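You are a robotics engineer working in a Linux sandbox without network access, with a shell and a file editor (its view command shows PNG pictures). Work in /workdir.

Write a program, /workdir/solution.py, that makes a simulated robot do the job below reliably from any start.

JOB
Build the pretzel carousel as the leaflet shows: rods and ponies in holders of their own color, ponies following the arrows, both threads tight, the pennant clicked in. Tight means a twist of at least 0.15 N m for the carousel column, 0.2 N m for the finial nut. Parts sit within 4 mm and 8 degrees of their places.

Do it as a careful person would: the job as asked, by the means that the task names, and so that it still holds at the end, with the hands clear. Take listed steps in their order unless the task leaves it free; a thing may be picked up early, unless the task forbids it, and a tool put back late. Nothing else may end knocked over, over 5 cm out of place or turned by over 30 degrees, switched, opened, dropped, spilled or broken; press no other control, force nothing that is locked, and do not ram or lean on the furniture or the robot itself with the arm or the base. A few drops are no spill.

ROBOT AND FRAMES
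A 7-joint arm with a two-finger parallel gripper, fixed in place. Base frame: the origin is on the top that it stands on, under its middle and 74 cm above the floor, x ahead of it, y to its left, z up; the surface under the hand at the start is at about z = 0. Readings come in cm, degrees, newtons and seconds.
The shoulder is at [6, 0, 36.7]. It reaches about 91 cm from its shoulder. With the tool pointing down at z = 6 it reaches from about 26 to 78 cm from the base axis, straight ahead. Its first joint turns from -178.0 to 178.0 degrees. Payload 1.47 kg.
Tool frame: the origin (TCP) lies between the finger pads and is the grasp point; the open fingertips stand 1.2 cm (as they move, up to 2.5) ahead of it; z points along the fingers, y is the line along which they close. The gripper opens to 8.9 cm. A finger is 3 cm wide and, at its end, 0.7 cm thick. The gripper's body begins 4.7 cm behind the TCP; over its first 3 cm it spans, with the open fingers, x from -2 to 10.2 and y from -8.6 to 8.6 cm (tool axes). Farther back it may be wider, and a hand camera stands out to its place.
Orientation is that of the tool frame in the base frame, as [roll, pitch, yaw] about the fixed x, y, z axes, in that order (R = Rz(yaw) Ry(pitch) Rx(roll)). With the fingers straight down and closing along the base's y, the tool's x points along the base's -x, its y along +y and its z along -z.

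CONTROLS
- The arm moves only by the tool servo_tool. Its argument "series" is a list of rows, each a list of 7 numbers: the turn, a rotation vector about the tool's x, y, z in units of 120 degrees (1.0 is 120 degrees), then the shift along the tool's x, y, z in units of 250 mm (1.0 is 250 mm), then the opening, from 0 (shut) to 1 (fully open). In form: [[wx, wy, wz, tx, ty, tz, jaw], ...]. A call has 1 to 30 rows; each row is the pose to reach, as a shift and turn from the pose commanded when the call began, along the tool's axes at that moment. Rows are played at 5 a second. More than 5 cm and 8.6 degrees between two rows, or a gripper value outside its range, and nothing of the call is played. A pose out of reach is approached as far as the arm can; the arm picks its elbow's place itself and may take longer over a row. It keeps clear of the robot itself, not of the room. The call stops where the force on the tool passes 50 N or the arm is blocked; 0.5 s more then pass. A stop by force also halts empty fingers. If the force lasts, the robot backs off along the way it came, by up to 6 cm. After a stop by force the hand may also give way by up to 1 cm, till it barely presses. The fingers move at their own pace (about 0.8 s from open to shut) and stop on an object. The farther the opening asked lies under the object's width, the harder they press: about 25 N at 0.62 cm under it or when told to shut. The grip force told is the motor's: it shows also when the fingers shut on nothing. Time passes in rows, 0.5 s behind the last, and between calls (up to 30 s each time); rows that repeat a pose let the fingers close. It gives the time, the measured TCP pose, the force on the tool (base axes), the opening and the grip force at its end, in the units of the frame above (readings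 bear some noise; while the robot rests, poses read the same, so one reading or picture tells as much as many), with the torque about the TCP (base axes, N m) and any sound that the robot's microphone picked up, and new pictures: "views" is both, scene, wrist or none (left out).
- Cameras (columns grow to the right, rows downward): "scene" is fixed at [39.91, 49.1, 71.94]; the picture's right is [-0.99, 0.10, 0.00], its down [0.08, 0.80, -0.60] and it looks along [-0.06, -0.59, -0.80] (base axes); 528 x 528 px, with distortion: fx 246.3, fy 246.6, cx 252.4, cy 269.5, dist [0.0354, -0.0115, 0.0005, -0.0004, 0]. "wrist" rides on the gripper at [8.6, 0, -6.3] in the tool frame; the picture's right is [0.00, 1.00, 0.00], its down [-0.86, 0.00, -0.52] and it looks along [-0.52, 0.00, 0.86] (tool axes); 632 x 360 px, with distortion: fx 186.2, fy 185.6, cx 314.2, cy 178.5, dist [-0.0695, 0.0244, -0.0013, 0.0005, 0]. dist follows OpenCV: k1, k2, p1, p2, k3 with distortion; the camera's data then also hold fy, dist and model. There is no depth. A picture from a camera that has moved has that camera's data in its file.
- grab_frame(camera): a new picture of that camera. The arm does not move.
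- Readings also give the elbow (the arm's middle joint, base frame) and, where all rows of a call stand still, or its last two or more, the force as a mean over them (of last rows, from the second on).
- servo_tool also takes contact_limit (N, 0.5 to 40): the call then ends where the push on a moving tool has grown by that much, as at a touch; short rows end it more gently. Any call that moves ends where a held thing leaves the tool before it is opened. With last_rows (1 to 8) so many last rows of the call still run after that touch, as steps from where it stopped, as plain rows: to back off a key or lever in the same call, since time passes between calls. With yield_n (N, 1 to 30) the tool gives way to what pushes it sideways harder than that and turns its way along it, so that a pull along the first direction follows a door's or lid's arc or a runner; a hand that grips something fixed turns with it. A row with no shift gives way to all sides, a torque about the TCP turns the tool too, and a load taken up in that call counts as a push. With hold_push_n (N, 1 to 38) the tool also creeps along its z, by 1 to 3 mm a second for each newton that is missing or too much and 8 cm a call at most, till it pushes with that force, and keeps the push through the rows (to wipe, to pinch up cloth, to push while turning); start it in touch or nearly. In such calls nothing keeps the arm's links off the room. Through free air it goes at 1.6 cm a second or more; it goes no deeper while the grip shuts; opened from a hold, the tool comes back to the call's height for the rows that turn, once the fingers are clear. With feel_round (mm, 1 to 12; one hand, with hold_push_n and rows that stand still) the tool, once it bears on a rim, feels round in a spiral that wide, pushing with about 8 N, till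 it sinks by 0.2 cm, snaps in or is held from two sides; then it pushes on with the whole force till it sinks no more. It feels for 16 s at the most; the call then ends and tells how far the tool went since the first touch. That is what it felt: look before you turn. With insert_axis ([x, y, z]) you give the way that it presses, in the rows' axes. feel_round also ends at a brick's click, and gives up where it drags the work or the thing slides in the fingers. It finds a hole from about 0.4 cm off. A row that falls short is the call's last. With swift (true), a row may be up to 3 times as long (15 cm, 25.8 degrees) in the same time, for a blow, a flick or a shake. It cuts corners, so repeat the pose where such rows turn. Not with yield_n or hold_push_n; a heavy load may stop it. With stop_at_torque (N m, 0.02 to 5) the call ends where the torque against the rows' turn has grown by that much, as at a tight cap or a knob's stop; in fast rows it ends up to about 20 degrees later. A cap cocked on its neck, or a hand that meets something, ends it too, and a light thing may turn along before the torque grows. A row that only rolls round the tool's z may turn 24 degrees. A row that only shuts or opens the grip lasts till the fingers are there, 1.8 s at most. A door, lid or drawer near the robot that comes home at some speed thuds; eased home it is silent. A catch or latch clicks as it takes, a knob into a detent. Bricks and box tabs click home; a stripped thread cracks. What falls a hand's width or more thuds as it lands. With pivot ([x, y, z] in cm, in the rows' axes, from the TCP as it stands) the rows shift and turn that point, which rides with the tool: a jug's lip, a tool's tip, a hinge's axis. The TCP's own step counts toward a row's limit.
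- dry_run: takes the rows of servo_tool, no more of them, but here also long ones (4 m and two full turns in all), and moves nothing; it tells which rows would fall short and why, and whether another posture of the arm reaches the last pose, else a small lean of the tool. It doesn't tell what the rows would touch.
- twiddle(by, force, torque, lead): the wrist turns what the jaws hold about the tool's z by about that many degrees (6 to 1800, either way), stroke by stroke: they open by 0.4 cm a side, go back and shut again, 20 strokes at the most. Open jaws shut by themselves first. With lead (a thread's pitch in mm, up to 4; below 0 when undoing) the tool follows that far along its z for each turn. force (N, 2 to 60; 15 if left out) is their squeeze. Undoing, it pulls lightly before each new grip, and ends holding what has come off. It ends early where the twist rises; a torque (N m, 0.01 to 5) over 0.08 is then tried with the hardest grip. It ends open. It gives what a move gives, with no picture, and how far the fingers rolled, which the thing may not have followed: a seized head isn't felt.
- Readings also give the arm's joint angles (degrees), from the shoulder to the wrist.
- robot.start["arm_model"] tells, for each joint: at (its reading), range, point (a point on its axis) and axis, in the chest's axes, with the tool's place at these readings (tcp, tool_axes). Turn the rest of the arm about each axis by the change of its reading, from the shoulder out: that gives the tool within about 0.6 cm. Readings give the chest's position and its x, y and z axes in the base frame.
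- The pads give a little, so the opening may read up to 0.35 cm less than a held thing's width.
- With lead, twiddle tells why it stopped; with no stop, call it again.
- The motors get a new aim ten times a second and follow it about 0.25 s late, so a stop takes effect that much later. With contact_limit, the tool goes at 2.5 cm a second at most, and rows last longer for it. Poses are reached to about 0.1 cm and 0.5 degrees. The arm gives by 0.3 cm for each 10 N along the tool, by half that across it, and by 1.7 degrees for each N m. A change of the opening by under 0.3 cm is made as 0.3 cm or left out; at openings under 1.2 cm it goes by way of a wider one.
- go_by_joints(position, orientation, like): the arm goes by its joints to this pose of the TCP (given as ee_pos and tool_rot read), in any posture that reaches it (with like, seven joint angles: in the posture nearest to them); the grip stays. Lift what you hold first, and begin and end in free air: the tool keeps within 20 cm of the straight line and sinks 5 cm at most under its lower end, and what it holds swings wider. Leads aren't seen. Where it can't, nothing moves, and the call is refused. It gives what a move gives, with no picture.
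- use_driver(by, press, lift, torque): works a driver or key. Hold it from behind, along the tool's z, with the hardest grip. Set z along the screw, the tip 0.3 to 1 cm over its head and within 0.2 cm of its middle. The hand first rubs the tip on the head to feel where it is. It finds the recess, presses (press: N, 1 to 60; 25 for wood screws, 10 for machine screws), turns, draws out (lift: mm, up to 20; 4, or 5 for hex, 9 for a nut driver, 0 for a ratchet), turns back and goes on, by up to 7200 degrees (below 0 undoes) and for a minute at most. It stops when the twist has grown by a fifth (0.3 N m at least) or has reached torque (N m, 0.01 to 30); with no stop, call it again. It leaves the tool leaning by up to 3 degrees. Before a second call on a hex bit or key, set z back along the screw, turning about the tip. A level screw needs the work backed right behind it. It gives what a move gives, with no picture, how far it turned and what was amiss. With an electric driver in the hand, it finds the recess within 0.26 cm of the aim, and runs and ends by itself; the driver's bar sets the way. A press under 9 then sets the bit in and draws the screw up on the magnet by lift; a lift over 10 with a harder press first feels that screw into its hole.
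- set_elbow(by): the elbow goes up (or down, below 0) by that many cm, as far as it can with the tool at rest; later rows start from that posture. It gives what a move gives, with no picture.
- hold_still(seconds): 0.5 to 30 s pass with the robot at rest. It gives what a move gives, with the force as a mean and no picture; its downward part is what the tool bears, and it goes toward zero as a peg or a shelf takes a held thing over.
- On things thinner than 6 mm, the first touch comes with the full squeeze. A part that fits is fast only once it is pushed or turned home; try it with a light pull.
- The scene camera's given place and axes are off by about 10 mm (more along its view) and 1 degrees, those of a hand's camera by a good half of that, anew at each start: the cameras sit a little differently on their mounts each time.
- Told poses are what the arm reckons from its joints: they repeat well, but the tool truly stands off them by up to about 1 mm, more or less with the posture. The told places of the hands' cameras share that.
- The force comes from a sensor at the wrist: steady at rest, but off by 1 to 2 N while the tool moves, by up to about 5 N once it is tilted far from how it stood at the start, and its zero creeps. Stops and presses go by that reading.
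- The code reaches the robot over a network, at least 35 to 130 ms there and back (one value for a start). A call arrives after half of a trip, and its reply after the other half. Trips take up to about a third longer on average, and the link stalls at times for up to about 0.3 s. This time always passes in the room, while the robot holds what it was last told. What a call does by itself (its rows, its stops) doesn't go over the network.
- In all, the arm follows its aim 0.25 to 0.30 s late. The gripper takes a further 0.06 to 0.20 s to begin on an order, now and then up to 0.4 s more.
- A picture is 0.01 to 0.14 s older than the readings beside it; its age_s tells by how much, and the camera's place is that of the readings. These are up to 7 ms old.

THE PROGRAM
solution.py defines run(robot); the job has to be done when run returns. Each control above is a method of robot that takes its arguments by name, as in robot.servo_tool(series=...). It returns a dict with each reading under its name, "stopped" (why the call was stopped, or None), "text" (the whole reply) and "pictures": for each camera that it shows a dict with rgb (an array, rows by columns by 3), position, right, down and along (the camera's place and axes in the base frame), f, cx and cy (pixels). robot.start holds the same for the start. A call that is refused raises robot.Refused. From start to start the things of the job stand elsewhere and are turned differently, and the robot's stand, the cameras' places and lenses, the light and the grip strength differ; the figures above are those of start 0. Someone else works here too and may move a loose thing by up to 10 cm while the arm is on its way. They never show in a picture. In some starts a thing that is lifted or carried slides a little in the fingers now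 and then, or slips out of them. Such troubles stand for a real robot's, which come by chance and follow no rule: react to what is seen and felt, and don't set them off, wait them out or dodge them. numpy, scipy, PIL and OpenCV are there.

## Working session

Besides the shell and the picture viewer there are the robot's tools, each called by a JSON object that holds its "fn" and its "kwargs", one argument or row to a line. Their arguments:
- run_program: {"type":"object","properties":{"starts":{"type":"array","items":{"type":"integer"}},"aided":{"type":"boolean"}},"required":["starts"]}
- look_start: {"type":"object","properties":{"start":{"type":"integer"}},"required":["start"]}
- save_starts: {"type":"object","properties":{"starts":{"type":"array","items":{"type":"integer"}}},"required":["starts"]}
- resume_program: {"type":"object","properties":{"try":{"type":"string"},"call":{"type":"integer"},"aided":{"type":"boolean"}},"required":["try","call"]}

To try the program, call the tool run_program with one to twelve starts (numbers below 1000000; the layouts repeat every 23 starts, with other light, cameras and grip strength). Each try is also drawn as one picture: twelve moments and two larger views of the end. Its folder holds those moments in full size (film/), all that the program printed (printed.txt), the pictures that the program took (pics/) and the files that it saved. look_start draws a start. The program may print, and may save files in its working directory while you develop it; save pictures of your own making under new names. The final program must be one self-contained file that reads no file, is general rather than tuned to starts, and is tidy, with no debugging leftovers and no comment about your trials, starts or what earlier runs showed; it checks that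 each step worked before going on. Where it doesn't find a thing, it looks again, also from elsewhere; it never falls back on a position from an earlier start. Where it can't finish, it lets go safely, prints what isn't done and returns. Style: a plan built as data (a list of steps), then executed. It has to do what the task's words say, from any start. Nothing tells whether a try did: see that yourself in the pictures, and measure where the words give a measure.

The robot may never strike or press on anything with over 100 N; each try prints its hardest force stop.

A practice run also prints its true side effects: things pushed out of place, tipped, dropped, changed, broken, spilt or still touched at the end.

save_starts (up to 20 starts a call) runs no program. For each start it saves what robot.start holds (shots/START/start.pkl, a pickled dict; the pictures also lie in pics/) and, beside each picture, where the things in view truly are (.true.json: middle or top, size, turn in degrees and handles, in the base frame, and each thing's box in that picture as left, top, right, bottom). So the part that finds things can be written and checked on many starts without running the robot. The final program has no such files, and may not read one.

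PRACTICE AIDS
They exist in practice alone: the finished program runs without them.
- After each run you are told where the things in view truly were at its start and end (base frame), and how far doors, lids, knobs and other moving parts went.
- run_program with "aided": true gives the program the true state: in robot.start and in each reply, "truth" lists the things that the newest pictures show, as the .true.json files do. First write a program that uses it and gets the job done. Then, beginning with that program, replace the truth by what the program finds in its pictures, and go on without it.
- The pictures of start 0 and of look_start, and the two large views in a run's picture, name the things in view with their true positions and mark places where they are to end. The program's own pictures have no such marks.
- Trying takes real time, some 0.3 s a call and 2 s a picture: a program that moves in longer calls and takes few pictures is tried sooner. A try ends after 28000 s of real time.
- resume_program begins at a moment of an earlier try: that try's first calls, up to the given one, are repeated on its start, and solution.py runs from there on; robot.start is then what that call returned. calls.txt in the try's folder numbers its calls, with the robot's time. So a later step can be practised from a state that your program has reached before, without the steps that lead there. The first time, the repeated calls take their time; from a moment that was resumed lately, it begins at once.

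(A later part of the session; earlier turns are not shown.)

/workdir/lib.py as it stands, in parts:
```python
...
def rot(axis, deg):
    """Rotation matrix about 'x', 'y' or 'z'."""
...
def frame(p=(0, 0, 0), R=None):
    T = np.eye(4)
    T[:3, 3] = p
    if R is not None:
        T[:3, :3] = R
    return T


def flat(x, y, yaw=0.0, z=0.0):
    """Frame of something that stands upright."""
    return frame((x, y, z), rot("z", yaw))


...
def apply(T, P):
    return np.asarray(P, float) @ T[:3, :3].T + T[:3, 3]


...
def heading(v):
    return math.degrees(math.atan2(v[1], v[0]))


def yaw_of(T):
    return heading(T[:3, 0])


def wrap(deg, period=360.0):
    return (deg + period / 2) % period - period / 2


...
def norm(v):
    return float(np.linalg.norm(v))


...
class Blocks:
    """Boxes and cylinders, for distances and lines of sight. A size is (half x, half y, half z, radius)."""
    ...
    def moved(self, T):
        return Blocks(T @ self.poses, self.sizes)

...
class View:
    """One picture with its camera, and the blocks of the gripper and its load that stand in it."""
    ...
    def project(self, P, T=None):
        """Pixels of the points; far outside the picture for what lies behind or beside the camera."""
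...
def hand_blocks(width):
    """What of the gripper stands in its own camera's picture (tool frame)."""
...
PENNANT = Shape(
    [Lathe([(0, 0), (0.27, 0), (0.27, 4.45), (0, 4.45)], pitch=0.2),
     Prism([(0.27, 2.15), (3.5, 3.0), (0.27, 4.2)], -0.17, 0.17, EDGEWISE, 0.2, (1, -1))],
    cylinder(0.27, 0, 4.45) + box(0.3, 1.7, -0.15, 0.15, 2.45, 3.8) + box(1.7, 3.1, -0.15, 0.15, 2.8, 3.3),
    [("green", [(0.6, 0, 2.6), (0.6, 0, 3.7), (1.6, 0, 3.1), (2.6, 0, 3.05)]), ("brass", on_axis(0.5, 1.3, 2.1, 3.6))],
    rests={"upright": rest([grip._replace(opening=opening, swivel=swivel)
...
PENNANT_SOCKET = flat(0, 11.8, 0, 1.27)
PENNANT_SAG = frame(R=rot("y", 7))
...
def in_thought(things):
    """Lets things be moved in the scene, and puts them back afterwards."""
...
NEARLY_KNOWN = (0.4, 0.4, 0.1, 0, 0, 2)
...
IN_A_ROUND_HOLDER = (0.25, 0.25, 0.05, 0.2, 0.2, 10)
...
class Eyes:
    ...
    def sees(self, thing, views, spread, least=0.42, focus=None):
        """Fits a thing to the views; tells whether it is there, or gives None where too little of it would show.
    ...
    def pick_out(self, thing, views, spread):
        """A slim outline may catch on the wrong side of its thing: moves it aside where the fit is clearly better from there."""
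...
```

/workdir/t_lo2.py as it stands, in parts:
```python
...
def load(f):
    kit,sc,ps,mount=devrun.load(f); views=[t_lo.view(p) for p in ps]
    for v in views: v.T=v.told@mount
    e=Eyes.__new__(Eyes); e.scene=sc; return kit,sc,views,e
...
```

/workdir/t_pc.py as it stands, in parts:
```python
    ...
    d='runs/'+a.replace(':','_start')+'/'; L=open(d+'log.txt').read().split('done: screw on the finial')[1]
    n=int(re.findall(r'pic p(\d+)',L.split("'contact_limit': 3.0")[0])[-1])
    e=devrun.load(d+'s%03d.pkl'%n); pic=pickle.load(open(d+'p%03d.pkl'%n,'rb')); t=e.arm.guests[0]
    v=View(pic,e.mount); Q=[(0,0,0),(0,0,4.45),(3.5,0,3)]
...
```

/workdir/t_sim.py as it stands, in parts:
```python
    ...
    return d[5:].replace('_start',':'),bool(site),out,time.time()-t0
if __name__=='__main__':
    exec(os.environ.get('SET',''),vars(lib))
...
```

View /workdir/v/a.png

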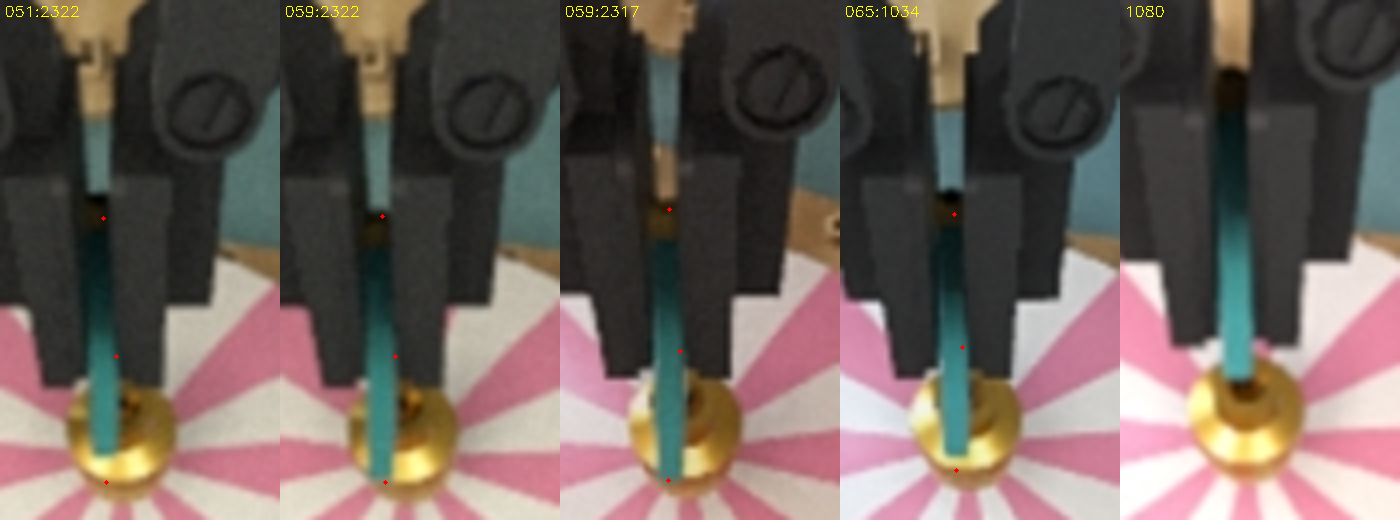

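```bash
cd /workdir && cat > t_x.py <<'EOF'
import json,cv2
from PIL import Image
from lib import *
d='runs/067_start1080/pics/'
rack=flat(30.5,-6.7,43)@flat(0,-0.25,0)
ims=[]
for n in (1347,1354):
    p=json.load(open(d+'%d_wrist.json'%n)); p['rgb']=np.array(Image.open(d+'%d_wrist.png'%n).convert('RGB'))
    print({k:v for k,v in p.items() if k!='rgb'})
    v=View(p); y=np.array(p['right']); a=np.array(p['along']); dn=np.array(p['down'])
    x=-0.857*dn-0.515*a; z=-0.515*dn+0.857*a
    tcp=np.array(p['position'])-8.6*x+6.3*z; print(n,'tcp',tcp.round(2),'x',x.round(2))
    T=rack@PENNANT_SOCKET; T=frame(T[:3,3],rot('z',heading(x)))@PENNANT_SAG
    print('foot',T[:3,3].round(2),[np.round((T@g.pose)[:3,3],2) for g in PENNANT.rests['upright'].grips if g.swivel==0 and (T@g.pose)[:3,0]@x>0.998])
    P=apply(T,(0,0,2)); u,w=v.project(P[None])[0]; S=600; h=6*186/norm(P-v.eye)
    M=np.array([[S/2/h,0,S/2-u*S/2/h],[0,S/2/h,S/2-w*S/2/h]]); im=cv2.warpAffine(v.rgb,M,(S,S),flags=cv2.INTER_CUBIC)
    Q=np.r_[apply(T,[(0,0,0),(0,0,4.45),(3.5,0,3)]),apply(rack,[(2.4,13.75,1.2),(-2.4,13.75,1.2),(0,7.6,3)])]
    for x_ in v.project(Q): cv2.circle(im,tuple((M@np.r_[x_,1]).astype(int)),3,(255,0,0),-1)
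    ims.append(im[::-1,::-1])
cv2.imwrite('v/a.png',np.hstack(ims)[...,::-1])
EOF
python3 t_x.py; cat src/g_fit.py; grep -n "def agreement" -B32 -A14 src/*.py | cut -d- -f3- | head -90
```

```text
{'position': [16.74, -3.91, 27.46], 'right': [-0.6715, 0.741, 0.0014], 'down': [0.6808, 0.6162, 0.3958], 'along': [0.2925, 0.2668, -0.9184], 'f': 186.2, 'cx': 314.2, 'cy': 178.5, 'fy': 185.6, 'dist': [-0.0695, 0.0244, -0.0013, 0.0005, 0], 'model': 'radial', 'age_s': 0.021}
1347 tcp [22.42  1.25 20.07] x [-0.73 -0.67  0.13]
foot [22.62  1.75  1.27] [array([22.3 ,  1.45,  6.03])]
{'position': [16.51, -3.83, 17.08], 'right': [-0.6545, 0.7561, 0.0006], 'down': [0.6957, 0.6018, 0.3924], 'along': [0.2962, 0.2573, -0.9198], 'f': 186.2, 'cx': 314.2, 'cy': 178.5, 'fy': 185.6, 'dist': [-0.0695, 0.0244, -0.0013, 0.0005, 0], 'model': 'radial', 'age_s': 0.039}
1354 tcp [22.29  1.18  9.66] x [-0.75 -0.65  0.14]
foot [22.62  1.75  1.27] [array([22.29,  1.46,  6.03])]
# ---------------------------------------------------------------- things and where they sit

# A place for a thing: 'turns' are the yaws that fit as well, 'lift' is how far above it the thing is free,
# 'depth' how far it goes in below the last rim that could hold it up, 'spins' whether the hand turns round there,
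# 'guide' a loose plate that it passes on the way in.
Seat = collections.namedtuple("Seat", "host pose turns lift depth spins rest guide",
                              defaults=(ROUND, 1.0, 1.2, False, "upright", None))


class Thing:
    """Something on the table. Its pose is kept relative to its host, so it follows whatever it stands in.
    It is 'fast' once it is screwed or clicked to its host."""

    def __init__(self, name, shape, colour=None, berths=()):
        self.name, self.shape, self.colour, self.berths = name, shape, colour, berths
        self.host, self.local, self.seat, self.guests, self.marks = None, np.eye(4), None, [], []
        self.rest, self.fast = next(iter(shape.rests)), False

    def __str__(self):
        return f"{self.colour} {self.name}" if self.colour else self.name

    @property
    def T(self):
        return self.host.T @ self.local if self.host else self.local

    @property
    def held(self):
        return self.host.held if isinstance(self.host, Thing) else self.host is not None

    def put(self, local, host=None, rest="upright", seat=None):
        if self.host:
            self.host.guests.remove(self)
        if host:
            host.guests.append(self)
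        self.host, self.local, self.rest, self.seat = host, local, rest, seat
        return self

    def settle(self, seat, turn=0.0):
        return self.put(seat.pose @ flat(0, 0, turn), seat.host, seat.rest, seat)

    def lay(self, T, seats=()):
        """Takes a pose in which the thing was seen: in one of the seats, or else loose and named by its nearest rest."""
        for seat in seats:
            D = inv(seat_pose(seat)) @ T
            if norm(D[:2, 3]) < 0.45 and -1 < D[2, 3] < 0.45 and D[2, 2] > math.cos(math.radians(10)):
                aligned = seat.turns is ROUND or any(abs(wrap(yaw_of(D) - turn)) < 6 for turn in seat.turns)
                return self.put(inv(seat.host.T) @ T, seat.host, seat.rest, seat if aligned else seat._replace())
        spun = [T @ flat(0, 0, turn) for turn in (range(360) if self.shape.turns is ROUND else (0,))]
        rests = self.shape.rests
        name, T = max(itertools.product(rests, spun), key=lambda way: rests[way[0]].pose[2, :3] @ way[1][2, :3])
        on_top, lift = T[2, 3] > rests[name].pose[2, 3] + 0.3, OUT_OF_GUIDE if self.shape is ROD and T[2, 2] > 0.85 else 3.0
        return self.put(T, None, name, Seat(None, T, lift=lift) if on_top else None)

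    def grips(self):
        """The grips for the way it lies; none where it lies askew."""
        pose, grips = self.shape.rests[self.rest]
        return grips if pose[2, :3] @ self.T[2, :3] > math.cos(math.radians(10)) else []

    def painted(self, spots):
        """Coloured spots of its shape as (colour, points in the base frame)."""
        return [(self.colour if colour == "own" else colour, apply(self.T, P)) for colour, P in spots]

    def middle(self):
        return apply(self.T, self.shape.balls[:, :3]).mean(axis=0)

    def root(self):
        return self.host.root() if isinstance(self.host, Thing) else self

    def family(self):
        return [self] + [member for guest in self.guests for member in guest.family()]

    def blocks(self):
        return self.shape.blocks.moved(self.T)


def bulk(things):
    return sum((thing.blocks() for thing in things), Blocks())


@contextlib.contextmanager
def in_thought(things):
    """Lets things be moved in the scene, and puts them back afterwards."""
    before = [(thing.local, thing.host, thing.rest, thing.seat) for thing in things]
    try:
        yield
    finally:
        for thing, state in zip(things, before):
            thing.put(*state)


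def seat_pose(seat, turn=0.0):
    return (seat.host.T if seat.host else np.eye(4)) @ seat.pose @ flat(0, 0, turn)


class Scene:
    """The table and the things on it, as last seen."""

    def __init__(self):
        self.table, self.things, self.explored = None, [], False

    def others(self, things=()):
        return [thing for thing in self.things if thing not in things and not thing.held]

    def vacant(self, seats, thing):
        """Those of the seats that are free for a thing."""
        return [seat for seat in seats if not any(norm((other.T - seat_pose(seat))[:3, 3]) < 1
                                                  for other in self.others([thing, seat.host]))]

    def roomy(self, thing):
        """Whether a thing lies well away from all else."""
        return (self.table.room + bulk(self.others(thing.family()))).gap(moved_balls(thing.T, thing.shape.balls)) > 5

    def obstacles(self, without=()):
        return self.table.room + self.table.top + (bulk(self.others(without)) if self.explored else self.table.unexplored)

    def spots(self, thing, shoulder, rest="upright", apart=8):
        """Seats on the bare table: first those that are roomy, well off its edges and at a handy distance from the arm."""
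        P = apply(self.table.T, grid(*(np.arange(-h, h, 2.0) for h in self.table.half)).reshape(-1, 3))
        balls = moved_balls(thing.shape.rests[rest].pose, thing.shape.balls)
        middle = (balls.min(axis=0) + balls.max(axis=0))[:2] / 2
        size = (np.linalg.norm(balls[:, :2] - middle, axis=1) + balls[:, 3]).max()
        blocks = self.table.room + bulk(self.others(thing.family()))
        foot, waist, head = (blocks.nearest(P + z * UP) for z in (1, 8, 20))
        foot, verge = np.minimum(foot, waist) - size, self.table.inset(P) - size
        cost = (((np.linalg.norm((P - shoulder)[:, :2], axis=1) - 44) / 12) ** 2 + 4 * np.maximum(0, 1 - head / 26)
                + 1.5 * np.maximum(0, 1 - foot / 8) + 4 * np.maximum(0, 1 - verge / 22)
                + np.linalg.norm(P - thing.T[:3, 3], axis=1) / 50)
        cost[(foot < 1.5) | (verge < 3)] = np.inf
        while np.isfinite(cost.min()):
            p = P[np.argmin(cost)]
            cost[np.linalg.norm(P - p, axis=1) < apart] = np.inf
            if rest == "upright":
                yield Seat(None, flat(*p[:2], yaw_of(thing.T)))
                continue
            for yaw in heading(p - shoulder) + np.array([70, -70]):
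                yield Seat(None, flat(*p[:2], yaw) @ flat(*-middle) @ thing.shape.rests[rest].pose, (0,), rest=rest)


# ---------------------------------------------------------------- fitting outlines to pictures

def seen_outline(things, view, hiders):
    """Points on the things' outlines that the view should show, their pixels and the outline's normals there."""
    rows = []
    for thing in things:
        for solid in thing.shape.solids:
            W = thing.T @ solid.T
            r = solid.outline(apply(inv(W), view.eye))
            rows.append(np.c_[apply(W, r[:, :3]), r[:, 3:6] @ W[:3, :3].T, r[:, 6:] @ W[:3, :3].T])
    rows = np.concatenate(rows)
    rows = rows[view.inside(view.project(rows[:, :3]), 5)]
    for blocks, grow in ((bulk(things), -0.06), (hiders, 0.1), (view.gripper if things[0].held else view.hand, 0.15)):
        rows = rows[~blocks.hides(view.eye, rows[:, :3], grow)]
    P, along = rows[:, :3], rows[:, 3:6] / np.linalg.norm(rows[:, 3:6], axis=1, keepdims=True)
    uv = view.project(P)
    tangent = view.project(P + 0.01 * along) - uv
    normal = tangent[:, ::-1] * (-1, 1) / (np.linalg.norm(tangent, axis=1, keepdims=True) + 1e-12)
    outward = ((view.project(P + 0.01 * rows[:, 6:]) - uv) * normal).sum(axis=1, keepdims=True)
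    return P, uv, normal * np.sign(outward)


def edge_offsets(view, uv, normal, radius):
    """Pixels along each normal to the nearest clear edge, or nan. A wide search heeds only where the table begins."""
    steps = np.arange(-radius - 1, radius + 1.01, 0.25)
    line = sample(view.likeness("table") if radius > 6 else view.smooth, uv[:, None] + normal[:, None] * steps[:, None])
    change, steps = line[:, 8:] - line[:, :-8], steps[4:-4]
    contrast = 50 * change if radius > 6 else np.linalg.norm(change, axis=2)
    peaks = np.zeros(contrast.shape, bool)
    peaks[:, 2:-2] = (contrast[:, 2:-2] >= contrast[:, 1:-3]) & (contrast[:, 2:-2] > contrast[:, 3:-1])
    k = np.clip(np.argmax(peaks * contrast * np.exp(-0.5 * (steps / radius) ** 2), axis=1), 2, len(steps) - 3)
    i = np.arange(len(k))
    a, b, c = contrast[i, k - 2], contrast[i, k], contrast[i, k + 2]
    offset = steps[k] + 0.5 * np.clip(0.5 * (a - c) / np.minimum(a - 2 * b + c, -1e-6), -1, 1)
    return np.where(peaks[i, k] & (b > 14), offset, np.nan)


class Fit:
    """A thing whose pose is to be fitted: 'spread' tells how far it may be off along and about the axes of the frame
    'about', and 'focus' is a point near which the outline counts most."""

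    def __init__(self, thing, scene, spread, about=None, focus=None):
        self.thing, self.spread, self.focus = thing, np.maximum(spread, 1e-4), focus
        self.members = [member for member in thing.family() if norm((member.T - thing.T)[:2, 3]) < 0.5]
        self.hiders = STAND + bulk(scene.others(self.members))
        self.about, self.before = frame(thing.T[:3, 3]) if about is None else about, thing.T
        self.count, self.match = 0, 0.0

    def weights(self, P):
        return np.ones(len(P)) if self.focus is None else 0.3 + 3 * np.exp(-((P - self.focus) ** 2).sum(axis=1) / 12)

    def set(self, x):
        T = self.about @ twist(x) @ inv(self.about) @ self.before
        self.thing.local = inv(self.thing.host.T) @ T if self.thing.host else T


def slopes(T, P, pull):
    """Change of the pixel offsets with a shift (cm) and a turn (degrees) in the frame T."""
    pull = pull @ T[:3, :3]
    return np.c_[pull, np.cross(apply(inv(T), P), pull) * math.pi / 180]


def adjust(fits, views, radii=(5, 3, 2, 1.5), mount=None):
    """Moves the things till their outlines lie on the pictures' edges; with 'mount' also the camera on its bracket."""
    spread = np.concatenate([fit.spread for fit in fits] + [np.full(6, 1e-4 if mount is None else 0.7)])
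    x = np.zeros(len(spread))
    for radius in radii:
        A, b, heed, owner = [], [], [], []
        for (k, fit), view in itertools.product(enumerate(fits), views):
            P, uv, normal = seen_outline(fit.members, view, fit.hiders)
            pull = np.stack([((view.project(P + 0.01 * e) - uv) * normal).sum(axis=1) * 100 for e in np.eye(3)], axis=1)
            J = np.zeros((len(P), len(x)))
            J[:, 6 * k:6 * k + 6], J[:, -6:] = slopes(fit.about @ twist(x[6 * k:6 * k + 6]), P, pull), -slopes(view.T, P, pull)
            A.append(J)
            b.append(edge_offsets(view, uv, normal, radius))
            heed.append(fit.weights(P))
            owner.append(np.full(len(P), k))
        A, b, heed, owner = map(np.concatenate, (A, b, heed, owner))
        found, b, step = np.isfinite(b), np.nan_to_num(b), np.zeros(len(x))
        for scale in np.maximum(0.35, 0.6 * radius * 0.7 ** np.arange(10)):
            weight = 2 * heed * found / (1 + ((b - A @ step) / scale / 1.5) ** 2) ** 2
            step = np.linalg.solve((A.T * weight) @ A + np.diag(spread ** -2), (A.T * weight) @ b - x / spread ** 2)
        close = found & (np.abs(b - A @ step) < 0.8)
        x += step
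        for k, fit in enumerate(fits):
            fit.set(x[6 * k:6 * k + 6])
            fit.count = int((owner == k).sum())
            fit.match = close[owner == k].sum() / max(fit.count, 1)
        for view in views if mount is not None else ():
            view.T = view.told @ mount @ twist(x[-6:])
    return None if mount is None else mount @ twist(x[-6:])


# ---------------------------------------------------------------- finding things by their colours

CELL = 0.5
BORDER = 70


def colour_spots(things):
    """The things' coloured points that show from above, in groups of one colour (base frame)."""
    spots = collections.defaultdict(list)
    for thing in things:
        cover = bulk(other for other in things if other is not thing)
        for k, (colour, P) in enumerate(thing.painted(thing.shape.spots + thing.marks)):
            shown = ~cover.hides(thing.T[:3, 3] + 500 * UP, P + 0.3 * UP)
            if shown.any() and not (colour == "green" and thing.host):
                spots[colour, thing.name, k].append(P[shown])
    return [(key[0], np.concatenate(P)) for key, P in spots.items()]


def tones_at(P, views, hiders):
    """The tones of those points that the views show."""
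    seen = []
    for view in views:
        uv = view.project(P)
        seen.append(sample(view.tone, uv[view.inside(uv) & ~(hiders + view.hand).hides(view.eye, P, 0.1)]))
    return np.concatenate(seen)


src/h_search.py:28:def agreement(colour, P, views, hiders):
    """Mean likeness of points to a colour; the less the views show of them, the nearer to a half."""
    likeness = likenesses(tones_at(P, views, hiders))[colour]
    return (likeness.sum() + 0.25) / (len(likeness) + 0.5)


def clear_of(hiders, view):
    """A picture that is 1 where the view shows neither the hand nor the hiders."""
    rows, columns = view.rgb.shape[:2]
    rays = view.rays(grid(np.arange(2, columns, 4), np.arange(2, rows, 4))[..., :2])
    ends = view.eye + rays * (view.eye[2] / np.maximum(-rays[:, 2:], 0.2))
    hidden = (view.hand + hiders).hides(view.eye, ends, 0.4).reshape(-1, len(range(2, rows, 4))).T
    return cv2.resize(1 - hidden.astype(np.float32), (columns, rows))
```

View /workdir/v/a.png

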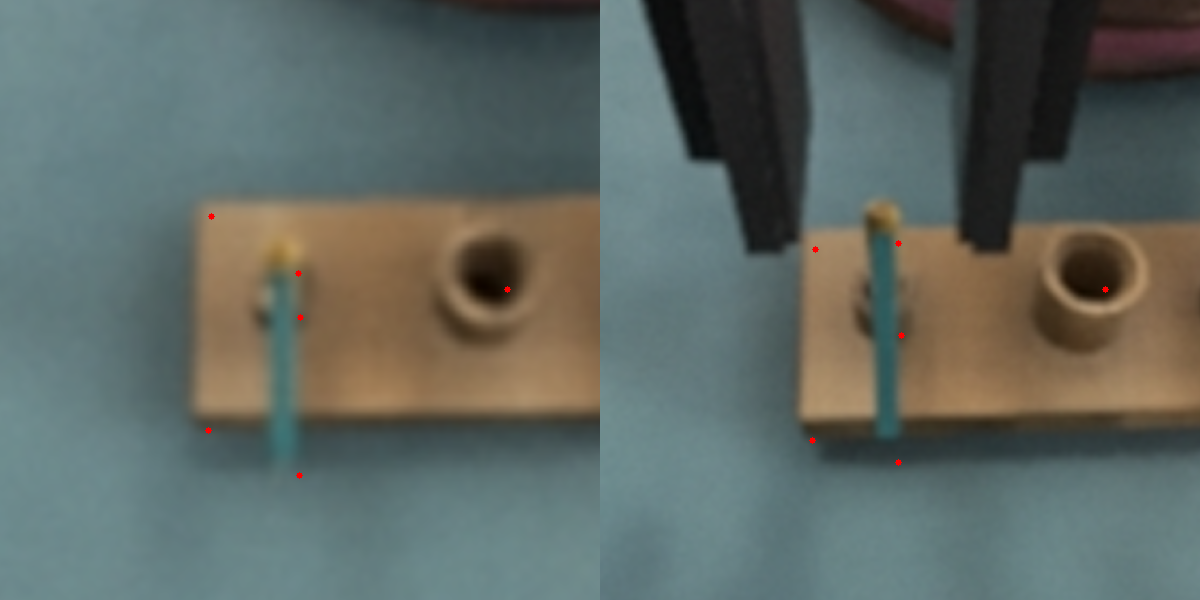

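```bash
cd /workdir && cat devrun.py | head -120; sed -n 225,262p src/f_shapes.py; sed -n 255,280p src/l_eyes.py; awk '/done: screw on the finial/{f=1} f' runs/065_start1034/log.txt | cut -c1-220 | head -40
```

```text
# development: runs lib's job with logging of calls and fits
import sys; sys.path.insert(0,'/workdir')
import lib, dev, pickle, numpy as np, builtins, traceback, time, resource
from lib import *
SH={k:v for k,v in vars(lib).items() if isinstance(v,Shape)}
class Pk(pickle.Pickler):
    def persistent_id(s,o):
        if isinstance(o,Shape): return [k for k,v in SH.items() if v is o][0]
        if isinstance(o,dev.Spy): return 'robot'
def save(o,path): Pk(open(path,'wb')).dump(o)
def load(path,robot=None):
    class Up(pickle.Unpickler):
        def persistent_load(s,k): return robot if k=='robot' else SH[k]
    return Up(open(path,'rb')).load()
def room(t):
    x,y=t.half; far=-np.sign(inv(t.T)[1,3]); b=STAND+box(-x,x,far*y,far*(y+80),-10,TALLEST,t.T)
    for s in(-1,1): b+=box(s*(x-2),s*(x+80),-200,200,-10,200,t.T)
    return b
def err(t,T,truth):
    c=[x for x in (truth or []) if x['name'].split()[-1]==t.name.split()[-1] and (not t.colour or t.colour in x['name'])]
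    if not c: return ''
    b=t.shape.balls; mid=apply(T,((b[:,:3]-b[:,3:]).min(0)+(b[:,:3]+b[:,3:]).max(0))/2*(0,0,1)); x=min(c,key=lambda x:norm(mid-x['centre']))
    return '| at %s err %s tilt %s'%(x['centre'],np.round(mid-x['centre'],2),x['tilt'])
def main(robot,resume=None,drops=None,skip=()):
    pickle.dump(dict(robot.start),open('start.pkl','wb'))
    r=dev.Spy(robot); P=dev.P; t0=time.time()
    def pr(*a):
        P('##',*a,'[%.0fs]'%(time.time()-t0)); builtins.print(*a)
    lib.print=pr
    adj=lib.adjust
    def adjust(fits,views,*a,**k):
        B=[f.thing.T for f in fits]; out=adj(fits,views,*a,**k)
        if len(fits)==1 and getattr(r,'busy',0):
            f=fits[0]; t=f.thing; D=inv(f.about)@t.T@inv(B[0])@f.about; e=''
            c=[x for x in (r.truth or []) if x['name'].split()[-1]==t.name.split()[-1]]
            if c:
                mid=apply(t.T,(t.shape.balls[:,:3].min(0)+t.shape.balls[:,:3].max(0))/2*(0,0,1)); x=min(c,key=lambda x:norm(mid-x['centre']))
                e='| err %s z0 %.1f/%.1f tilt %s'%(np.round(mid-x['centre'],2)[:2],t.T[2,3],x['foot_top_z'][0],x['tilt'])
                if t.shape in(BASE,GUIDE,PONY): e+=' dyaw %.1f'%wrap(yaw_of(t.T)-x['yaw'],60)
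            P('   fit',t,'HELD' if t.held else '','n%d m%.2f'%(f.count,f.match),np.round(D[:3,3],2),np.round(Rotation.from_matrix(D[:3,:3]).as_rotvec(degrees=True),1),e)
        return out
    lib.adjust=adjust
    prep=Job.prepare
    def prepare(s):
        if resume:
            j=load(resume,r); s.__dict__.update(j.__dict__); s.arm.reading=robot.start; r.calls=int(resume.split('job')[-1].split('.')[0])
            s.scene.table.room=room(s.scene.table)
        else: prep(s)
        r.busy=1; r.job=s; pr('prepared')
    Job.prepare=prepare
    co=Job.carry_out
    def carry_out(s,step):
        save(s,'job%04d.pkl'%r.calls); return co(s,step)
    Job.carry_out=carry_out
    ex=Job.execute
    def execute(s):
        try: ex(s)
        except Exception: P(traceback.format_exc()); raise
    Job.execute=execute
    lik=Eyes.likeliest
    def likeliest(s,thing,views,seats,spot,reach):
        r.busy=0; save((s,thing,seats,spot,reach,[v.n for v in views]),'loc%04d.pkl'%r.calls); out=lik(s,thing,views,seats,spot,reach); r.busy=1
        P('   locate',thing,len(views),'conv %.2f'%out[0],'tilt %.0f'%np.degrees(np.arccos(np.clip(out[1][2,2],-1,1))),err(thing,out[1],r.truth)); return out
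    Eyes.likeliest=likeliest
    if drops:
        rng=np.random.default_rng(int(abs(robot.start['pictures']['scene']['position'][0])*1000)); wd=Hands.withdraw; sw=Mover.swing; cd=Hands.come_down; plan={}
        def let(a,t):
            plan[id(t)]=None; P('## DROP',t,np.round(t.T[:3,3],1)); w=a.asked_width; a.set_jaws(a.width+1.0); a.play([np.zeros(6)]*2); a.set_jaws(w)
        def mode(a):
            t=next(iter(a.guests),None)
            if t and id(t) not in plan: plan[id(t)]=rng.choice(['lift','way','down'],p=drops.get('p',(.3,.5,.2))) if rng.random()<drops.get(t.name,0) else None
            return t,plan.get(id(t))
        def withdraw(h):
            t,m=mode(h.arm)
            if m=='lift' and h.way_back: h.arm.slide(frame(h.arm.T[:3,3]+rng.uniform(.1,1)*(h.way_back[-1]-h.arm.T[:3,3]),h.arm.T[:3,:3]),1.2); let(h.arm,t)
            wd(h)
        def swing(m,posture,goal=None,halvings=3):
            t,k=mode(m.arm)
            if k=='way' and halvings==3 and (goal is not None or rng.random()<.5):
                plan[id(t)]=None; sw(m,m.arm.joints+rng.uniform(.1,1)*(posture-m.arm.joints)); let(m.arm,t); raise Trouble('the held thing left the tool')
            return sw(m,posture,goal,halvings)
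        def come_down(h,stance,aim):
            g=cd(h,stance,aim); t,m=mode(h.arm)
            if m=='down': h.arm.slide(frame(h.arm.T[:3,3]+rng.uniform(0,.8)*(h.way_back[-1]-h.arm.T[:3,3]),h.arm.T[:3,:3]),1.2); h.way_back.pop(0); let(h.arm,t); raise Trouble('the held thing left the tool')
            return g
        Hands.withdraw=withdraw; Mover.swing=swing; Hands.come_down=come_down
    if skip:
        mp=lib.make_plan; lib.make_plan=lambda *a:[s for s in mp(*a) if s.thing.name not in skip and s.skill not in skip]
    if resume: Job.__init__=lambda s,robot:None
    call=Arm.call
    def call2(s,control,asked=None,**k):
        out=call(s,control,asked,**k)
        if asked is not None and not out['stopped']: r.errs.append((control,len(k.get('series',[])),untwist(inv(asked)@s.T),(s.T-asked)[:3,3]))
        return out
    Arm.call=call2; r.errs=[]
    look=Eyes.look
    def look2(s):
        v=look(s); v.n=r.n-1
        rd=s.arm.reading; s.arm.reading={k:x for k,x in rd.items() if k not in('pictures','truth')}
        save(s,'s%03d.pkl'%(r.n-1)); s.arm.reading=rd; return v
    Eyes.look=look2
    try: lib.run(r)
    except Exception: P(traceback.format_exc()); raise
    finally: pickle.dump(r.errs,open('errs.pkl','wb')); P('## end real %.0fs cpu %.0fs mem %d'%(time.time()-t0,time.process_time(),resource.getrusage(0).ru_maxrss/1024))
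    [Prism([(-2.4, -13.25), (2.4, -13.25), (2.4, 13.75), (-2.4, 13.75)], 0, 1.2, pitch=0.6, faces=(1, -1))],
    box(-2.4, 2.4, -13.25, 13.75, 0, 1.2) + cylinder(0.7, 1.2, 2.3, flat(0, 11.8))
    + sum((cylinder(1.05, 0, 1.8, T) for T in SOCKETS), Blocks()),
    [("wood", [(x, y, 1.2) for x in (-1.7, 1.7) for y in np.linspace(-12.3, 12.8, 9)]),
     ("wood", [(-1.3, 12.8, 1.2), (0, 13.1, 1.2), (1.3, 12.8, 1.2)])])

STALLS = [flat(x, y, 0, 1.0) for x in (-4.3, 4.3) for y in (-6, 0, 6)]

TRAY = Shape(
    [Prism(rectangle(7.77, 8.42), 0, 0.9, pitch=0.6, faces=(-1,)), Prism(rectangle(7.77, 8.42), 0.9, 0.9, pitch=0.6)]
    + [solid for T in STALLS for solid in (Prism(rectangle(1.34, 0.68), -0.1, 0.91, T), Prism(POCKET, 0.91, 0.91, T, 0.15))],
    box(-7.8, 7.8, -8.5, 8.5, 0, 0.95) + sum((box(-1.4, 1.4, -0.72, 0.72, 0, 0.95, T) for T in STALLS), Blocks()),
    [("wood", [(x, y, 1) for x in (-7, -3.5, 0, 3.5, 7) for y in (-7.7, -3, 3, 7.7)])],
    turns=(0, 180))

PEG_BLOCK = Shape(
    [Prism(rectangle(3.2, 3.2), 0, 1.2, faces=(1, -1))],
    box(-3.2, 3.2, -3.2, 3.2, 0, 1.2) + cylinder(0.4, 1.2, 2.4),
    [("wood", [(x, y, 1.2) for x in (-2.4, 0, 2.4) for y in (-2.4, 0, 2.4) if x or y])],
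    turns=range(0, 360, 90))

SHEET = frame(R=rot("x", 61))

LEAFLET = Shape(
    [Prism([(-21, 0), (21, 0), (21, 30.4), (-21, 30.4)], -0.1, 0, SHEET, 1.5, (1, -1))],
    box(-21, 21, 0, 30.4, -0.6, 0, SHEET) + box(-21, 21, 1, 19.3, 0, 0.5) + box(-14, 14, 0, 24, -8, 0, SHEET),
    [("white", apply(SHEET, [(x, y, 0) for x in np.linspace(-20, 20, 9) for y in rows])) for rows in ((1.2,), (9, 18, 28))]
    + [("white", apply(SHEET, [(x, y, 0) for y in (1.2, 4, 7)])) for x in (-20, 20)]
    + [("table", [(x, -1.2, 0) for x in np.linspace(-20, 20, 9)]), ("inside", [(-12, 15, 0), (12, 15, 0)])])

SLIM = (ROD, COLUMN, PENNANT)
CARRIERS = (BASE, RACK, TRAY, PEG_BLOCK)


        kit.base.marks = [(colour_of(kit.base, P, colours), P) for P, colours in rims]
        return sorted(part.colour for part in kit.rods + kit.ponies) == sorted(colour for colour, _ in kit.base.marks)

    def read_directions(self, kit, views):
        """Makes out which way the arrows, the ponies and the pennant point; tells whether all of it was plain."""
        half_turn = flat(0, 0, 180)
        lightness = [tones_at(np.concatenate([apply(kit.base.T @ T @ turn, ARROW_BARBS) for T in ARROWS]), views, STAND)[:, 2]
                     for turn in (np.eye(4), half_turn)]
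        margins = [np.mean(lightness[0]) - np.mean(lightness[1])]
        kit.ride = 0 if margins[0] > 0 else 180
        for pony in kit.ponies:
            hiders = STAND + bulk(self.scene.others([pony]))
            ahead, behind = (agreement(pony.colour, apply(T, PONY_HEAD), views, hiders) for T in (pony.T, pony.T @ half_turn))
            pony.local = pony.local if ahead > behind else pony.local @ half_turn
            margins.append(ahead - behind)
        pennant = kit.pennant
        hiders = STAND + bulk(self.scene.others([pennant, kit.rack]))
        cloth = apply(PENNANT_SAG, pennant.shape.spots[0][1])
        flags = {yaw: agreement("green", apply(seat_pose(pennant.seat, yaw), cloth), views, hiders)
                 for yaw in range(0, 360, 10)}
        yaw = max(flags, key=flags.get)
        pennant.local = pennant.seat.pose @ flat(0, 0, yaw) @ PENNANT_SAG
        return min(np.abs(margins)) > 0.08


## done: screw on the finial nut [2123s]
852 servo  n1 d0.00 dq3 0 t 1805.8 [39.43, 8.16, 26.92] [179.9, -0.6, 115.9] F [2.1, -0.1, 0.2] T [0.01, 0.29, 0.01] w 2.16 q [7, -20, 7, 147, 4, 53, -105]
853 go_by  dq 1 like(40.8,-17.3,-5.7,137.5,-11.1,20.0,-109.8) t 1811.4 [48.11, 29.52, 41.56] [144.7, 20.1, 147.3] F [2.3, 0.0, 0.1] T [-0.01, 0.23, 0.12] w 2.16 q [40, -17, -5, 138, -11, 20, -110]
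854 go_by  dq 5 like(75.1,-14.3,-17.9,127.8,-25.8,-13.2,-114.4) t 1812.9 [33.68, 50.88, 61.45] [106.2, 43.0, 165.6] F [2.2, 0.3, 0.7] T [-0.08, 0.05, 0.26] w 2.16 q [74, -14, -18, 127, -31, -13, -110]
855 go_by  dq 6 like(109.3,-11.2,-30.2,118.1,-40.5,-46.3,-118.9) t 1815.2 [4.48, 52.85, 77.34] [50.1, 57.4, 162.3] F [2.0, 0.5, 0.6] T [-0.04, -0.18, 0.29] w 2.16 q [104, -11, -26, 118, -41, -47, -117]
856 go_by  dq 7 like(143.6,-8.1,-42.4,108.4,-55.1,-79.5,-123.5) t 1816.8 [-17.71, 33.43, 83.3] [-12.9, 53.0, 153.5] F [2.2, 0.2, 1.1] T [0.03, -0.37, 0.08] w 2.16 q [136, -8, -36, 109, -54, -80, -123]
857 go_by  dq 6 like(131.4,6.4,-66.6,124.3,-85.7,-70.0,-109.0) t 1819.1 [-1.41, 48.49, 49.51] [133.7, 69.3, -92.4] F [2.0, 0.2, 0.7] T [-0.07, -0.04, 0.22] w 2.16 q [126, 5, -61, 124, -86, -68, -109]
858 go_by  dq 3 like(119.2,21.0,-90.8,140.2,-116.2,-60.4,-94.4) t 1821.3 [21.29, 30.98, 25.55] [160.7, 24.2, -105.0] F [2.0, 0.0, 0.6] T [-0.04, 0.21, 0.15] w 2.16 q [119, 18, -90, 140, -118, -58, -93]
859 go_by  dq 1 like(107.1,35.5,-114.9,156.0,-146.8,-50.9,-79.9) t 1823.5 [22.63, 1.34, 19.87] [-179.9, -7.9, -137.8] F [2.1, -0.2, 0.2] T [0.03, 0.3, -0.02] w 2.16 q [107, 36, -115, 156, -146, -51, -81]
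860 pic p176
   fit pennant  n80 m0.69 [-0.18  0.1  -0.  ] [-0.  -0.   2.2] 
   fit pennant  n80 m0.70 [ 0.12 -0.23 -0.  ] [ 0.  -0.   2.4] 
   fit pennant  n79 m0.70 [-0.46  0.44  0.  ] [-0.  -0.   1.9] 
   fit pennant  n79 m0.73 [-0.18  0.1  -0.  ] [-0. -0.  2.] 
861 servo {'contact_limit': 7.0} n2 d1.98 dq3 5 t 1825.5 [22.55, 1.36, 17.86] [-179.9, -8.0, -137.3] F [2.3, -0.2, 0.2] T [0.03, 0.31, -0.02] w 2.16 q [104, 34, -110, 157, -144, -47, -81]
862 servo {'contact_limit': 7.0} n2 d1.98 dq3 6 t 1827.2 [22.53, 1.4, 15.91] [180.0, -8.0, -136.8] F [2.6, -0.3, 0.4] T [0.04, 0.35, -0.03] w 2.16 q [99, 31, -104, 158, -143, -42, -82]
863 servo {'contact_limit': 7.0} n2 d1.98 dq3 8 t 1828.9 [22.56, 1.39, 13.91] [180.0, -8.0, -136.8] F [2.3, -0.2, 0.5] T [0.04, 0.31, -0.02] w 2.16 q [93, 29, -96, 159, -141, -37, -83]
864 servo {'contact_limit': 7.0} n2 d1.98 dq3 8 t 1830.6 [22.5, 1.39, 11.93] [-180.0, -8.0, -136.3] F [2.2, -0.1, 0.5] T [0.02, 0.3, -0.02] w 2.16 q [85, 27, -88, 159, -138, -33, -86]
865 servo {'contact_limit': 7.0} n2 d1.98 dq3 9 t 1832.2 [22.45, 1.41, 10.01] [180.0, -8.1, -135.8] F [2.4, -0.1, 0.5] T [0.02, 0.33, -0.03] w 2.16 q [76, 27, -79, 160, -134, -29, -90]
866 servo {'contact_limit': 7.0} n2 d0.40 dq3 2 t 1833.3 [22.44, 1.4, 9.54] [180.0, -8.1, -135.8] F [2.2, -0.3, 0.4] T [0.05, 0.3, -0.02] w 2.16 q [74, 27, -77, 160, -133, -28, -91]
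867 pic p177
   fit pennant  n79 m0.82 [-0.01 -0.01 -0.  ] [ 0.1  0.1 -1.2] 
   fit pennant  n80 m0.44 [-0.26 -0.16 -0.01] [ 0.  -0.   2.1] 
   fit pennant  n80 m0.44 [-0.25 -0.14 -0.01] [ 0. -0. -2.] 
   fit pennant  n79 m0.82 [-0.01 -0.01 -0.  ] [ 0.1  0.1 -1.2] 
868 servo {'contact_limit': 7.0} n2 d1.70 dq3 8 t 1835.2 [22.42, 1.4, 7.86] [-179.9, -8.2, -136.8] F [2.2, -0.4, 0.5] T [0.06, 0.29, -0.02] w 2.16 q [66, 27, -68, 160, -127, -24, -96]
869 servo {'contact_limit': 4.0} n6 d1.80 dq3 9 t 1837.0 [22.38, 1.42, 6.05] [-179.9, -8.2, -136.8] F [2.1, -0.2, 0.3] T [0.04, 0.28, -0.02] w 2.16 q [56, 27, -59, 161, -121, -20, -103]
870 servo  n1 d0.00 dq3 -0 t 1838.3 [22.4, 1.4, 6.05] [-179.8, -8.2, -136.8] F [2.7, -0.8, 0.6] T [0.03, 0.26, -0.02] w 0.61 q [56, 27, -59, 161, -121, -20, -103]
871 servo  n3 d1.80 dq3 -9 t 1839.6 [22.38, 1.4, 7.88] [-179.9, -8.2, -136.8] F [2.4, -0.2, 0.2] T [0.04, 0.34, -0.03] w 0.61 q [66, 27, -68, 160, -128, -24, -96]
872 servo  n12 d12.00 dq3 -47 t 1842.6 [22.55, 1.35, 19.85] [-179.9, -8.2, -136.8] F [2.3, -0.1, -0.1] T [0.01, 0.32, -0.02] w 0.61 q [108, 35, -115, 156, -148, -50, -79]
873 go_by  dq 4 like(121.9,0.4,-90.8,129.0,-117.2,-65.9,-48.0) t 1845.4 [21.43, 35.99, 39.2] [126.9, 12.9, -143.2] F [2.0, 0.2, 0.3] T [-0.06, 0.13, 0.24] w 0.61 q [118, 1, -87, 129, -117, -66, -48]
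874 go_by  dq 1 like(135.4,-33.7,-66.2,102.0,-86.4,-81.5,-17.1) t 1847.9 [12.58, 26.55, 84.63] [55.4, 12.0, -125.1] F [2.1, 0.4, 0.8] T [0.01, -0.32, 0.16] w 0.61 q [134, -33, -66, 102, -86, -82, -17]
875 go_by  dq 3 like(92.9,-33.4,-44.0,119.2,-53.1,-38.1,-28.0) t 1850.7 [32.49, 33.2, 85.64] [58.5, -23.1, 179.9] F [2.2, 0.5, 0.4] T [0.0, -0.21, 0.26] w 0.61 q [90, -32, -43, 118, -54, -39, -25]
876 go_by  dq 1 like(50.4,-33.0,-21.8,136.3,-19.8,5.3,-38.8) t 1852.6 [50.3, 23.67, 61.03] [116.7, -40.0, 106.3] F [2.3, 0.2, -0.3] T [0.01, 0.06, 0.16] w 0.61 q [50, -33, -22, 136, -19, 5, -40]
877 go_by  dq 0 like(7.9,-32.7,0.4,153.4,13.5,48.7,-49.6) t 1854.4 [39.35, 7.94, 30.71] [-180.0, -14.8, 50.0] F [2.2, -0.2, 0.2] T [0.02, 0.3, 0.08] w 0.61 q [8, -33, 0, 153, 13, 49, -50]
878 pic p178
   fit base  n177 m0.92 [ 0.11  0.03 -0.  ] [-0.  0. -0.] | err [0.07 0.01] z0 -0.0/0.0 tilt 0 dyaw -0.2
879 servo {'contact_limit': 7.0} n2 d1.88 dq3 -0 t 1856.3 [39.46, 8.03, 28.84] [179.9, -14.9, 50.0] F [2.3, -0.1, 0.4] T [-0.01, 0.31, 0.08] w 0.61 q [9, -31, 0, 155, 14, 45, -50]
880 pic p179
   fit base  n167 m0.92 [-0.04 -0.01 -0.01] [-0.  0. -0.] | err [0.03 0.  ] z0 -0.0/0.0 tilt 0 dyaw -0.2
```

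```bash
cd /workdir && cat > t_foot.py <<'EOF'
import pickle,devrun,sys,re,glob
from lib import *
def cases():
  for d in sorted(glob.glob('runs/0[4-6]*/')):
    try: L=open(d+'log.txt').read().split('done: screw on the finial')[1]
    except (FileNotFoundError,IndexError): continue
    ns=[int(n) for n in re.findall(r'pic p(\d+)',L.split("'contact_limit': 4.0")[0])]
    if len(ns)!=2: continue
    st=pickle.load(open(d+'start.pkl','rb')); rods=np.array([x['centre'][:2] for x in st['truth'] if 'pretzel' in x['name'] and abs(x['centre'][2]-7.4)<.2])
    if len(rods)!=6: continue
    yield d,ns,rods
def load(d,n):
    e=devrun.load(d+'s%03d.pkl'%n); pic=pickle.load(open(d+'p%03d.pkl'%n,'rb'))
    return e,View(pic,e.mount,hand_blocks(e.arm.width).moved(e.arm.T),Blocks())
if __name__=='__main__':
  R=[]
  for d,ns,rods in cases():
    try: e,v1=load(d,ns[0]); _,v2=load(d,ns[1])
    except Exception as x: print(d,repr(x)[:50]); continue
    t=[x for x in e.scene.things if x.shape is PENNANT][0]; rack=t.host
    if not rack: continue
    m=rods.mean(0); u=np.linalg.svd(rods-m)[2][0]; u*=np.sign(u@(t.T[:2,3]-m)); foot=m+13.7*u
    def err(): return (t.T[:2,3]-foot)@rot('z',yaw_of(t.T))[:2,:2]
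    out=[err()]
    with in_thought([t,rack]):
        for v in (v1,v2):
            e.pick_out(t,[v],IN_A_ROUND_HOLDER); e.sees(t,[v],IN_A_ROUND_HOLDER)
        out.append(err())
    with in_thought([t,rack]):
        ok=[e.sees(rack,[v],NEARLY_KNOWN,0.3,t.T[:3,3]) for v in (v1,v2)]
        out.append(err())
    side=wrap(heading(v2.eye-t.T[:3,3])-yaw_of(t.T))
    R.append(np.ravel(out)); print(d[5:-1].replace('_start',':'),'side %4.0f'%side,*[np.round(o,2) for o in out],ok)
  print(np.round(np.median(R,0),2),np.round(np.std(R,0),2))
EOF
python3 t_foot.py
```

```text
041:230 side   -3 [-0.13 -0.06] [ 0.23 -0.08] [-0.23  0.03] [True, True]
041:231 side  179 [-0.12 -0.38] [-0.23 -0.09] [ 0.09 -0.02] [True, True]
041:232 side    2 [ 0.02 -0.29] [ 0.15 -0.08] [-0.08  0.06] [True, True]
041:233 side -177 [0.01 0.05] [-0.34  0.  ] [0.58 0.1 ] [True, True]
041:234 side   -3 [0.01 0.04] [ 0.35 -0.03] [-0.41  0.09] [True, True]
041:235 side   52 [0.01 0.08] [-0.43 -0.2 ] [0.01 0.08] [None, None]
041:236 side   -3 [-0.08  0.03] [ 0.12 -0.11] [-0.73  0.01] [True, True]
041:237 side  172 [0.02 0.17] [-0.28  0.13] [0.6 0.2] [True, True]
041:238 side    1 [ 0.   -0.08] [ 0.18 -0.17] [-0.66 -0.07] [True, True]
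041:239 side  179 [ 0.14 -0.04] [-0.17  0.04] [0.2  0.11] [True, True]
041:241 side  177 [-0.03  0.04] [-0.41  0.1 ] [0.15 0.19] [True, True]
042:240 side   -1 [-0.06  0.07] [ 0.21 -0.06] [-0.68  0.07] [True, True]
042:242 side    1 [0.01 0.04] [ 0.13 -0.09] [-0.94  0.06] [True, True]
042:243 side    3 [-0.13  0.06] [ 0.1  -0.05] [-0.23  0.04] [True, True]
042:244 side  176 [-0.07 -0.01] [-0.34  0.05] [0.14 0.08] [True, True]
042:245 side  178 [0.05 0.06] [-0.12  0.06] [0.19 0.14] [True, True]
042:246 side   31 [-0.06  0.06] [-0.16  0.01] [-0.06  0.06] [None, None]
042:247 side  174 [0.02 0.06] [-0.23  0.06] [0.97 0.12] [True, True]
042:248 side  177 [0.01 0.06] [-0.34  0.04] [0.18 0.13] [True, True]
042:249 side  -40 [0.05 0.04] [-0.11  0.02] [0.05 0.04] [None, None]
042:250 side   -0 [ 0.06 -0.04] [ 0.18 -0.16] [-0.04 -0.08] [True, True]
042:251 side  179 [ 0.12 -0.08] [-0.16 -0.03] [0.15 0.05] [True, True]
042:252 side   -4 [-0.04  0.06] [-0.04 -0.1 ] [-0.33  0.05] [True, True]
043:243 side    1 [-0.08  0.15] [ 0.16 -0.04] [-0.19  0.07] [True, True]
043:245 side  179 [0.06 0.07] [-0.25  0.06] [0.18 0.15] [True, True]
043:249 side  -41 [0.06 0.05] [-0.1  -0.02] [0.06 0.05] [None, None]
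043:251 side -180 [ 0.09 -0.05] [-0.2  -0.03] [0.15 0.08] [True, True]
047:1025 side   -3 [0.05 0.11] [ 0.14 -0.03] [-0.07  0.07] [True, True]
047:1026 side  138 [-0.06 -0.29] [-0.23 -0.06] [ 0.21 -0.22] [None, True]
047:1029 side    3 [-0.03 -0.22] [-0.05 -0.07] [-0.36  0.06] [True, True]
047:1031 side  -38 [ 0.06 -0.  ] [-0.34 -0.11] [ 0.06 -0.  ] [None, None]
050:1016 side -138 [0.04 0.1 ] [-0.15  0.03] [0.01 0.84] [True, True]
050:1019 side -175 [-0.02  0.01] [-0.18  0.15] [-0.21  0.25] [True, True]
050:1022 side   -2 [0.04 0.08] [ 0.43 -0.08] [-0.08  0.03] [True, True]
051:2300 side   -0 [-0.08 -0.  ] [ 0.   -0.12] [-0.2   0.06] [True, True]
051:2302 side   -1 [0.03 0.02] [ 0.09 -0.04] [-0.09  0.08] [True, True]
051:2306 side   -1 [-0.09 -0.04] [ 0.19 -0.03] [-0.09  0.1 ] [True, True]
051:2312 side   -1 [-0.    0.07] [ 0.23 -0.07] [-0.87  0.07] [True, True]
051:2314 side    3 [-0.09 -0.24] [ 0.11 -0.19] [-0.27  0.  ] [True, True]
051:2319 side  -32 [0.   0.05] [-0.04 -0.06] [0.02 0.12] [True, None]
051:2322 side    4 [0.01 0.03] [ 0.33 -0.04] [-0.46  0.07] [True, True]
058:1036 side  179 [-0.08  0.03] [-0.19  0.07] [0.11 0.14] [True, True]
059:1036 side  178 [-0.09  0.02] [-0.25  0.07] [0.73 0.14] [True, True]
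059:1039 side   -3 [-0.05  0.03] [ 0.36 -0.07] [-0.41  0.08] [True, True]
059:1040 side   52 [0.01 0.09] [-0.12 -0.07] [0.01 0.09] [None, None]
059:1042 side  179 [-0.01  0.14] [-0.22  0.12] [0.63 0.17] [True, True]
059:2312 side   -1 [-0.01  0.07] [ 0.24 -0.1 ] [-0.83  0.02] [True, True]
059:2317 side    5 [-0.02 -0.  ] [-0.05 -0.09] [-0.37  0.05] [True, True]
059:2318 side  180 [-0.04  0.04] [-0.27  0.07] [0.17 0.21] [True, True]
059:2322 side    5 [0.01 0.  ] [ 0.   -0.08] [-0.47  0.08] [True, True]
064:1053 side  176 [-0.02  0.06] [-0.03  0.04] [0.13 0.05] [True, True]
064:1059 side  177 [-0.07  0.02] [-0.46 -0.01] [0.04 0.08] [True, True]
064:1066 side    0 [0.12 0.08] [ 0.26 -0.08] [-0.59  0.03] [True, True]
064:1067 side  176 [ 0.01 -0.01] [-0.13  0.02] [0.9 0.1] [True, True]
065:1029 side  142 [-0.02  0.05] [-0.16  0.15] [0.59 0.2 ] [True, True]
065:1031 side  -36 [ 0.06 -0.01] [-0.17 -0.13] [0.05 0.02] [True, None]
065:1034 side    3 [-0.09  0.14] [-0.01 -0.06] [-0.45  0.11] [True, True]
065:1066 side   -2 [0.08 0.01] [ 0.07 -0.08] [-0.09  0.02] [True, True]
065:1067 side  177 [ 0.01 -0.04] [-0.2   0.06] [0.2  0.13] [True, True]
065:2318 side -179 [0.06 0.1 ] [-0.25  0.06] [0.19 0.19] [True, True]
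[ 0.01  0.04 -0.1  -0.04  0.01  0.07] [0.06 0.1  0.22 0.08 0.4  0.12]
```

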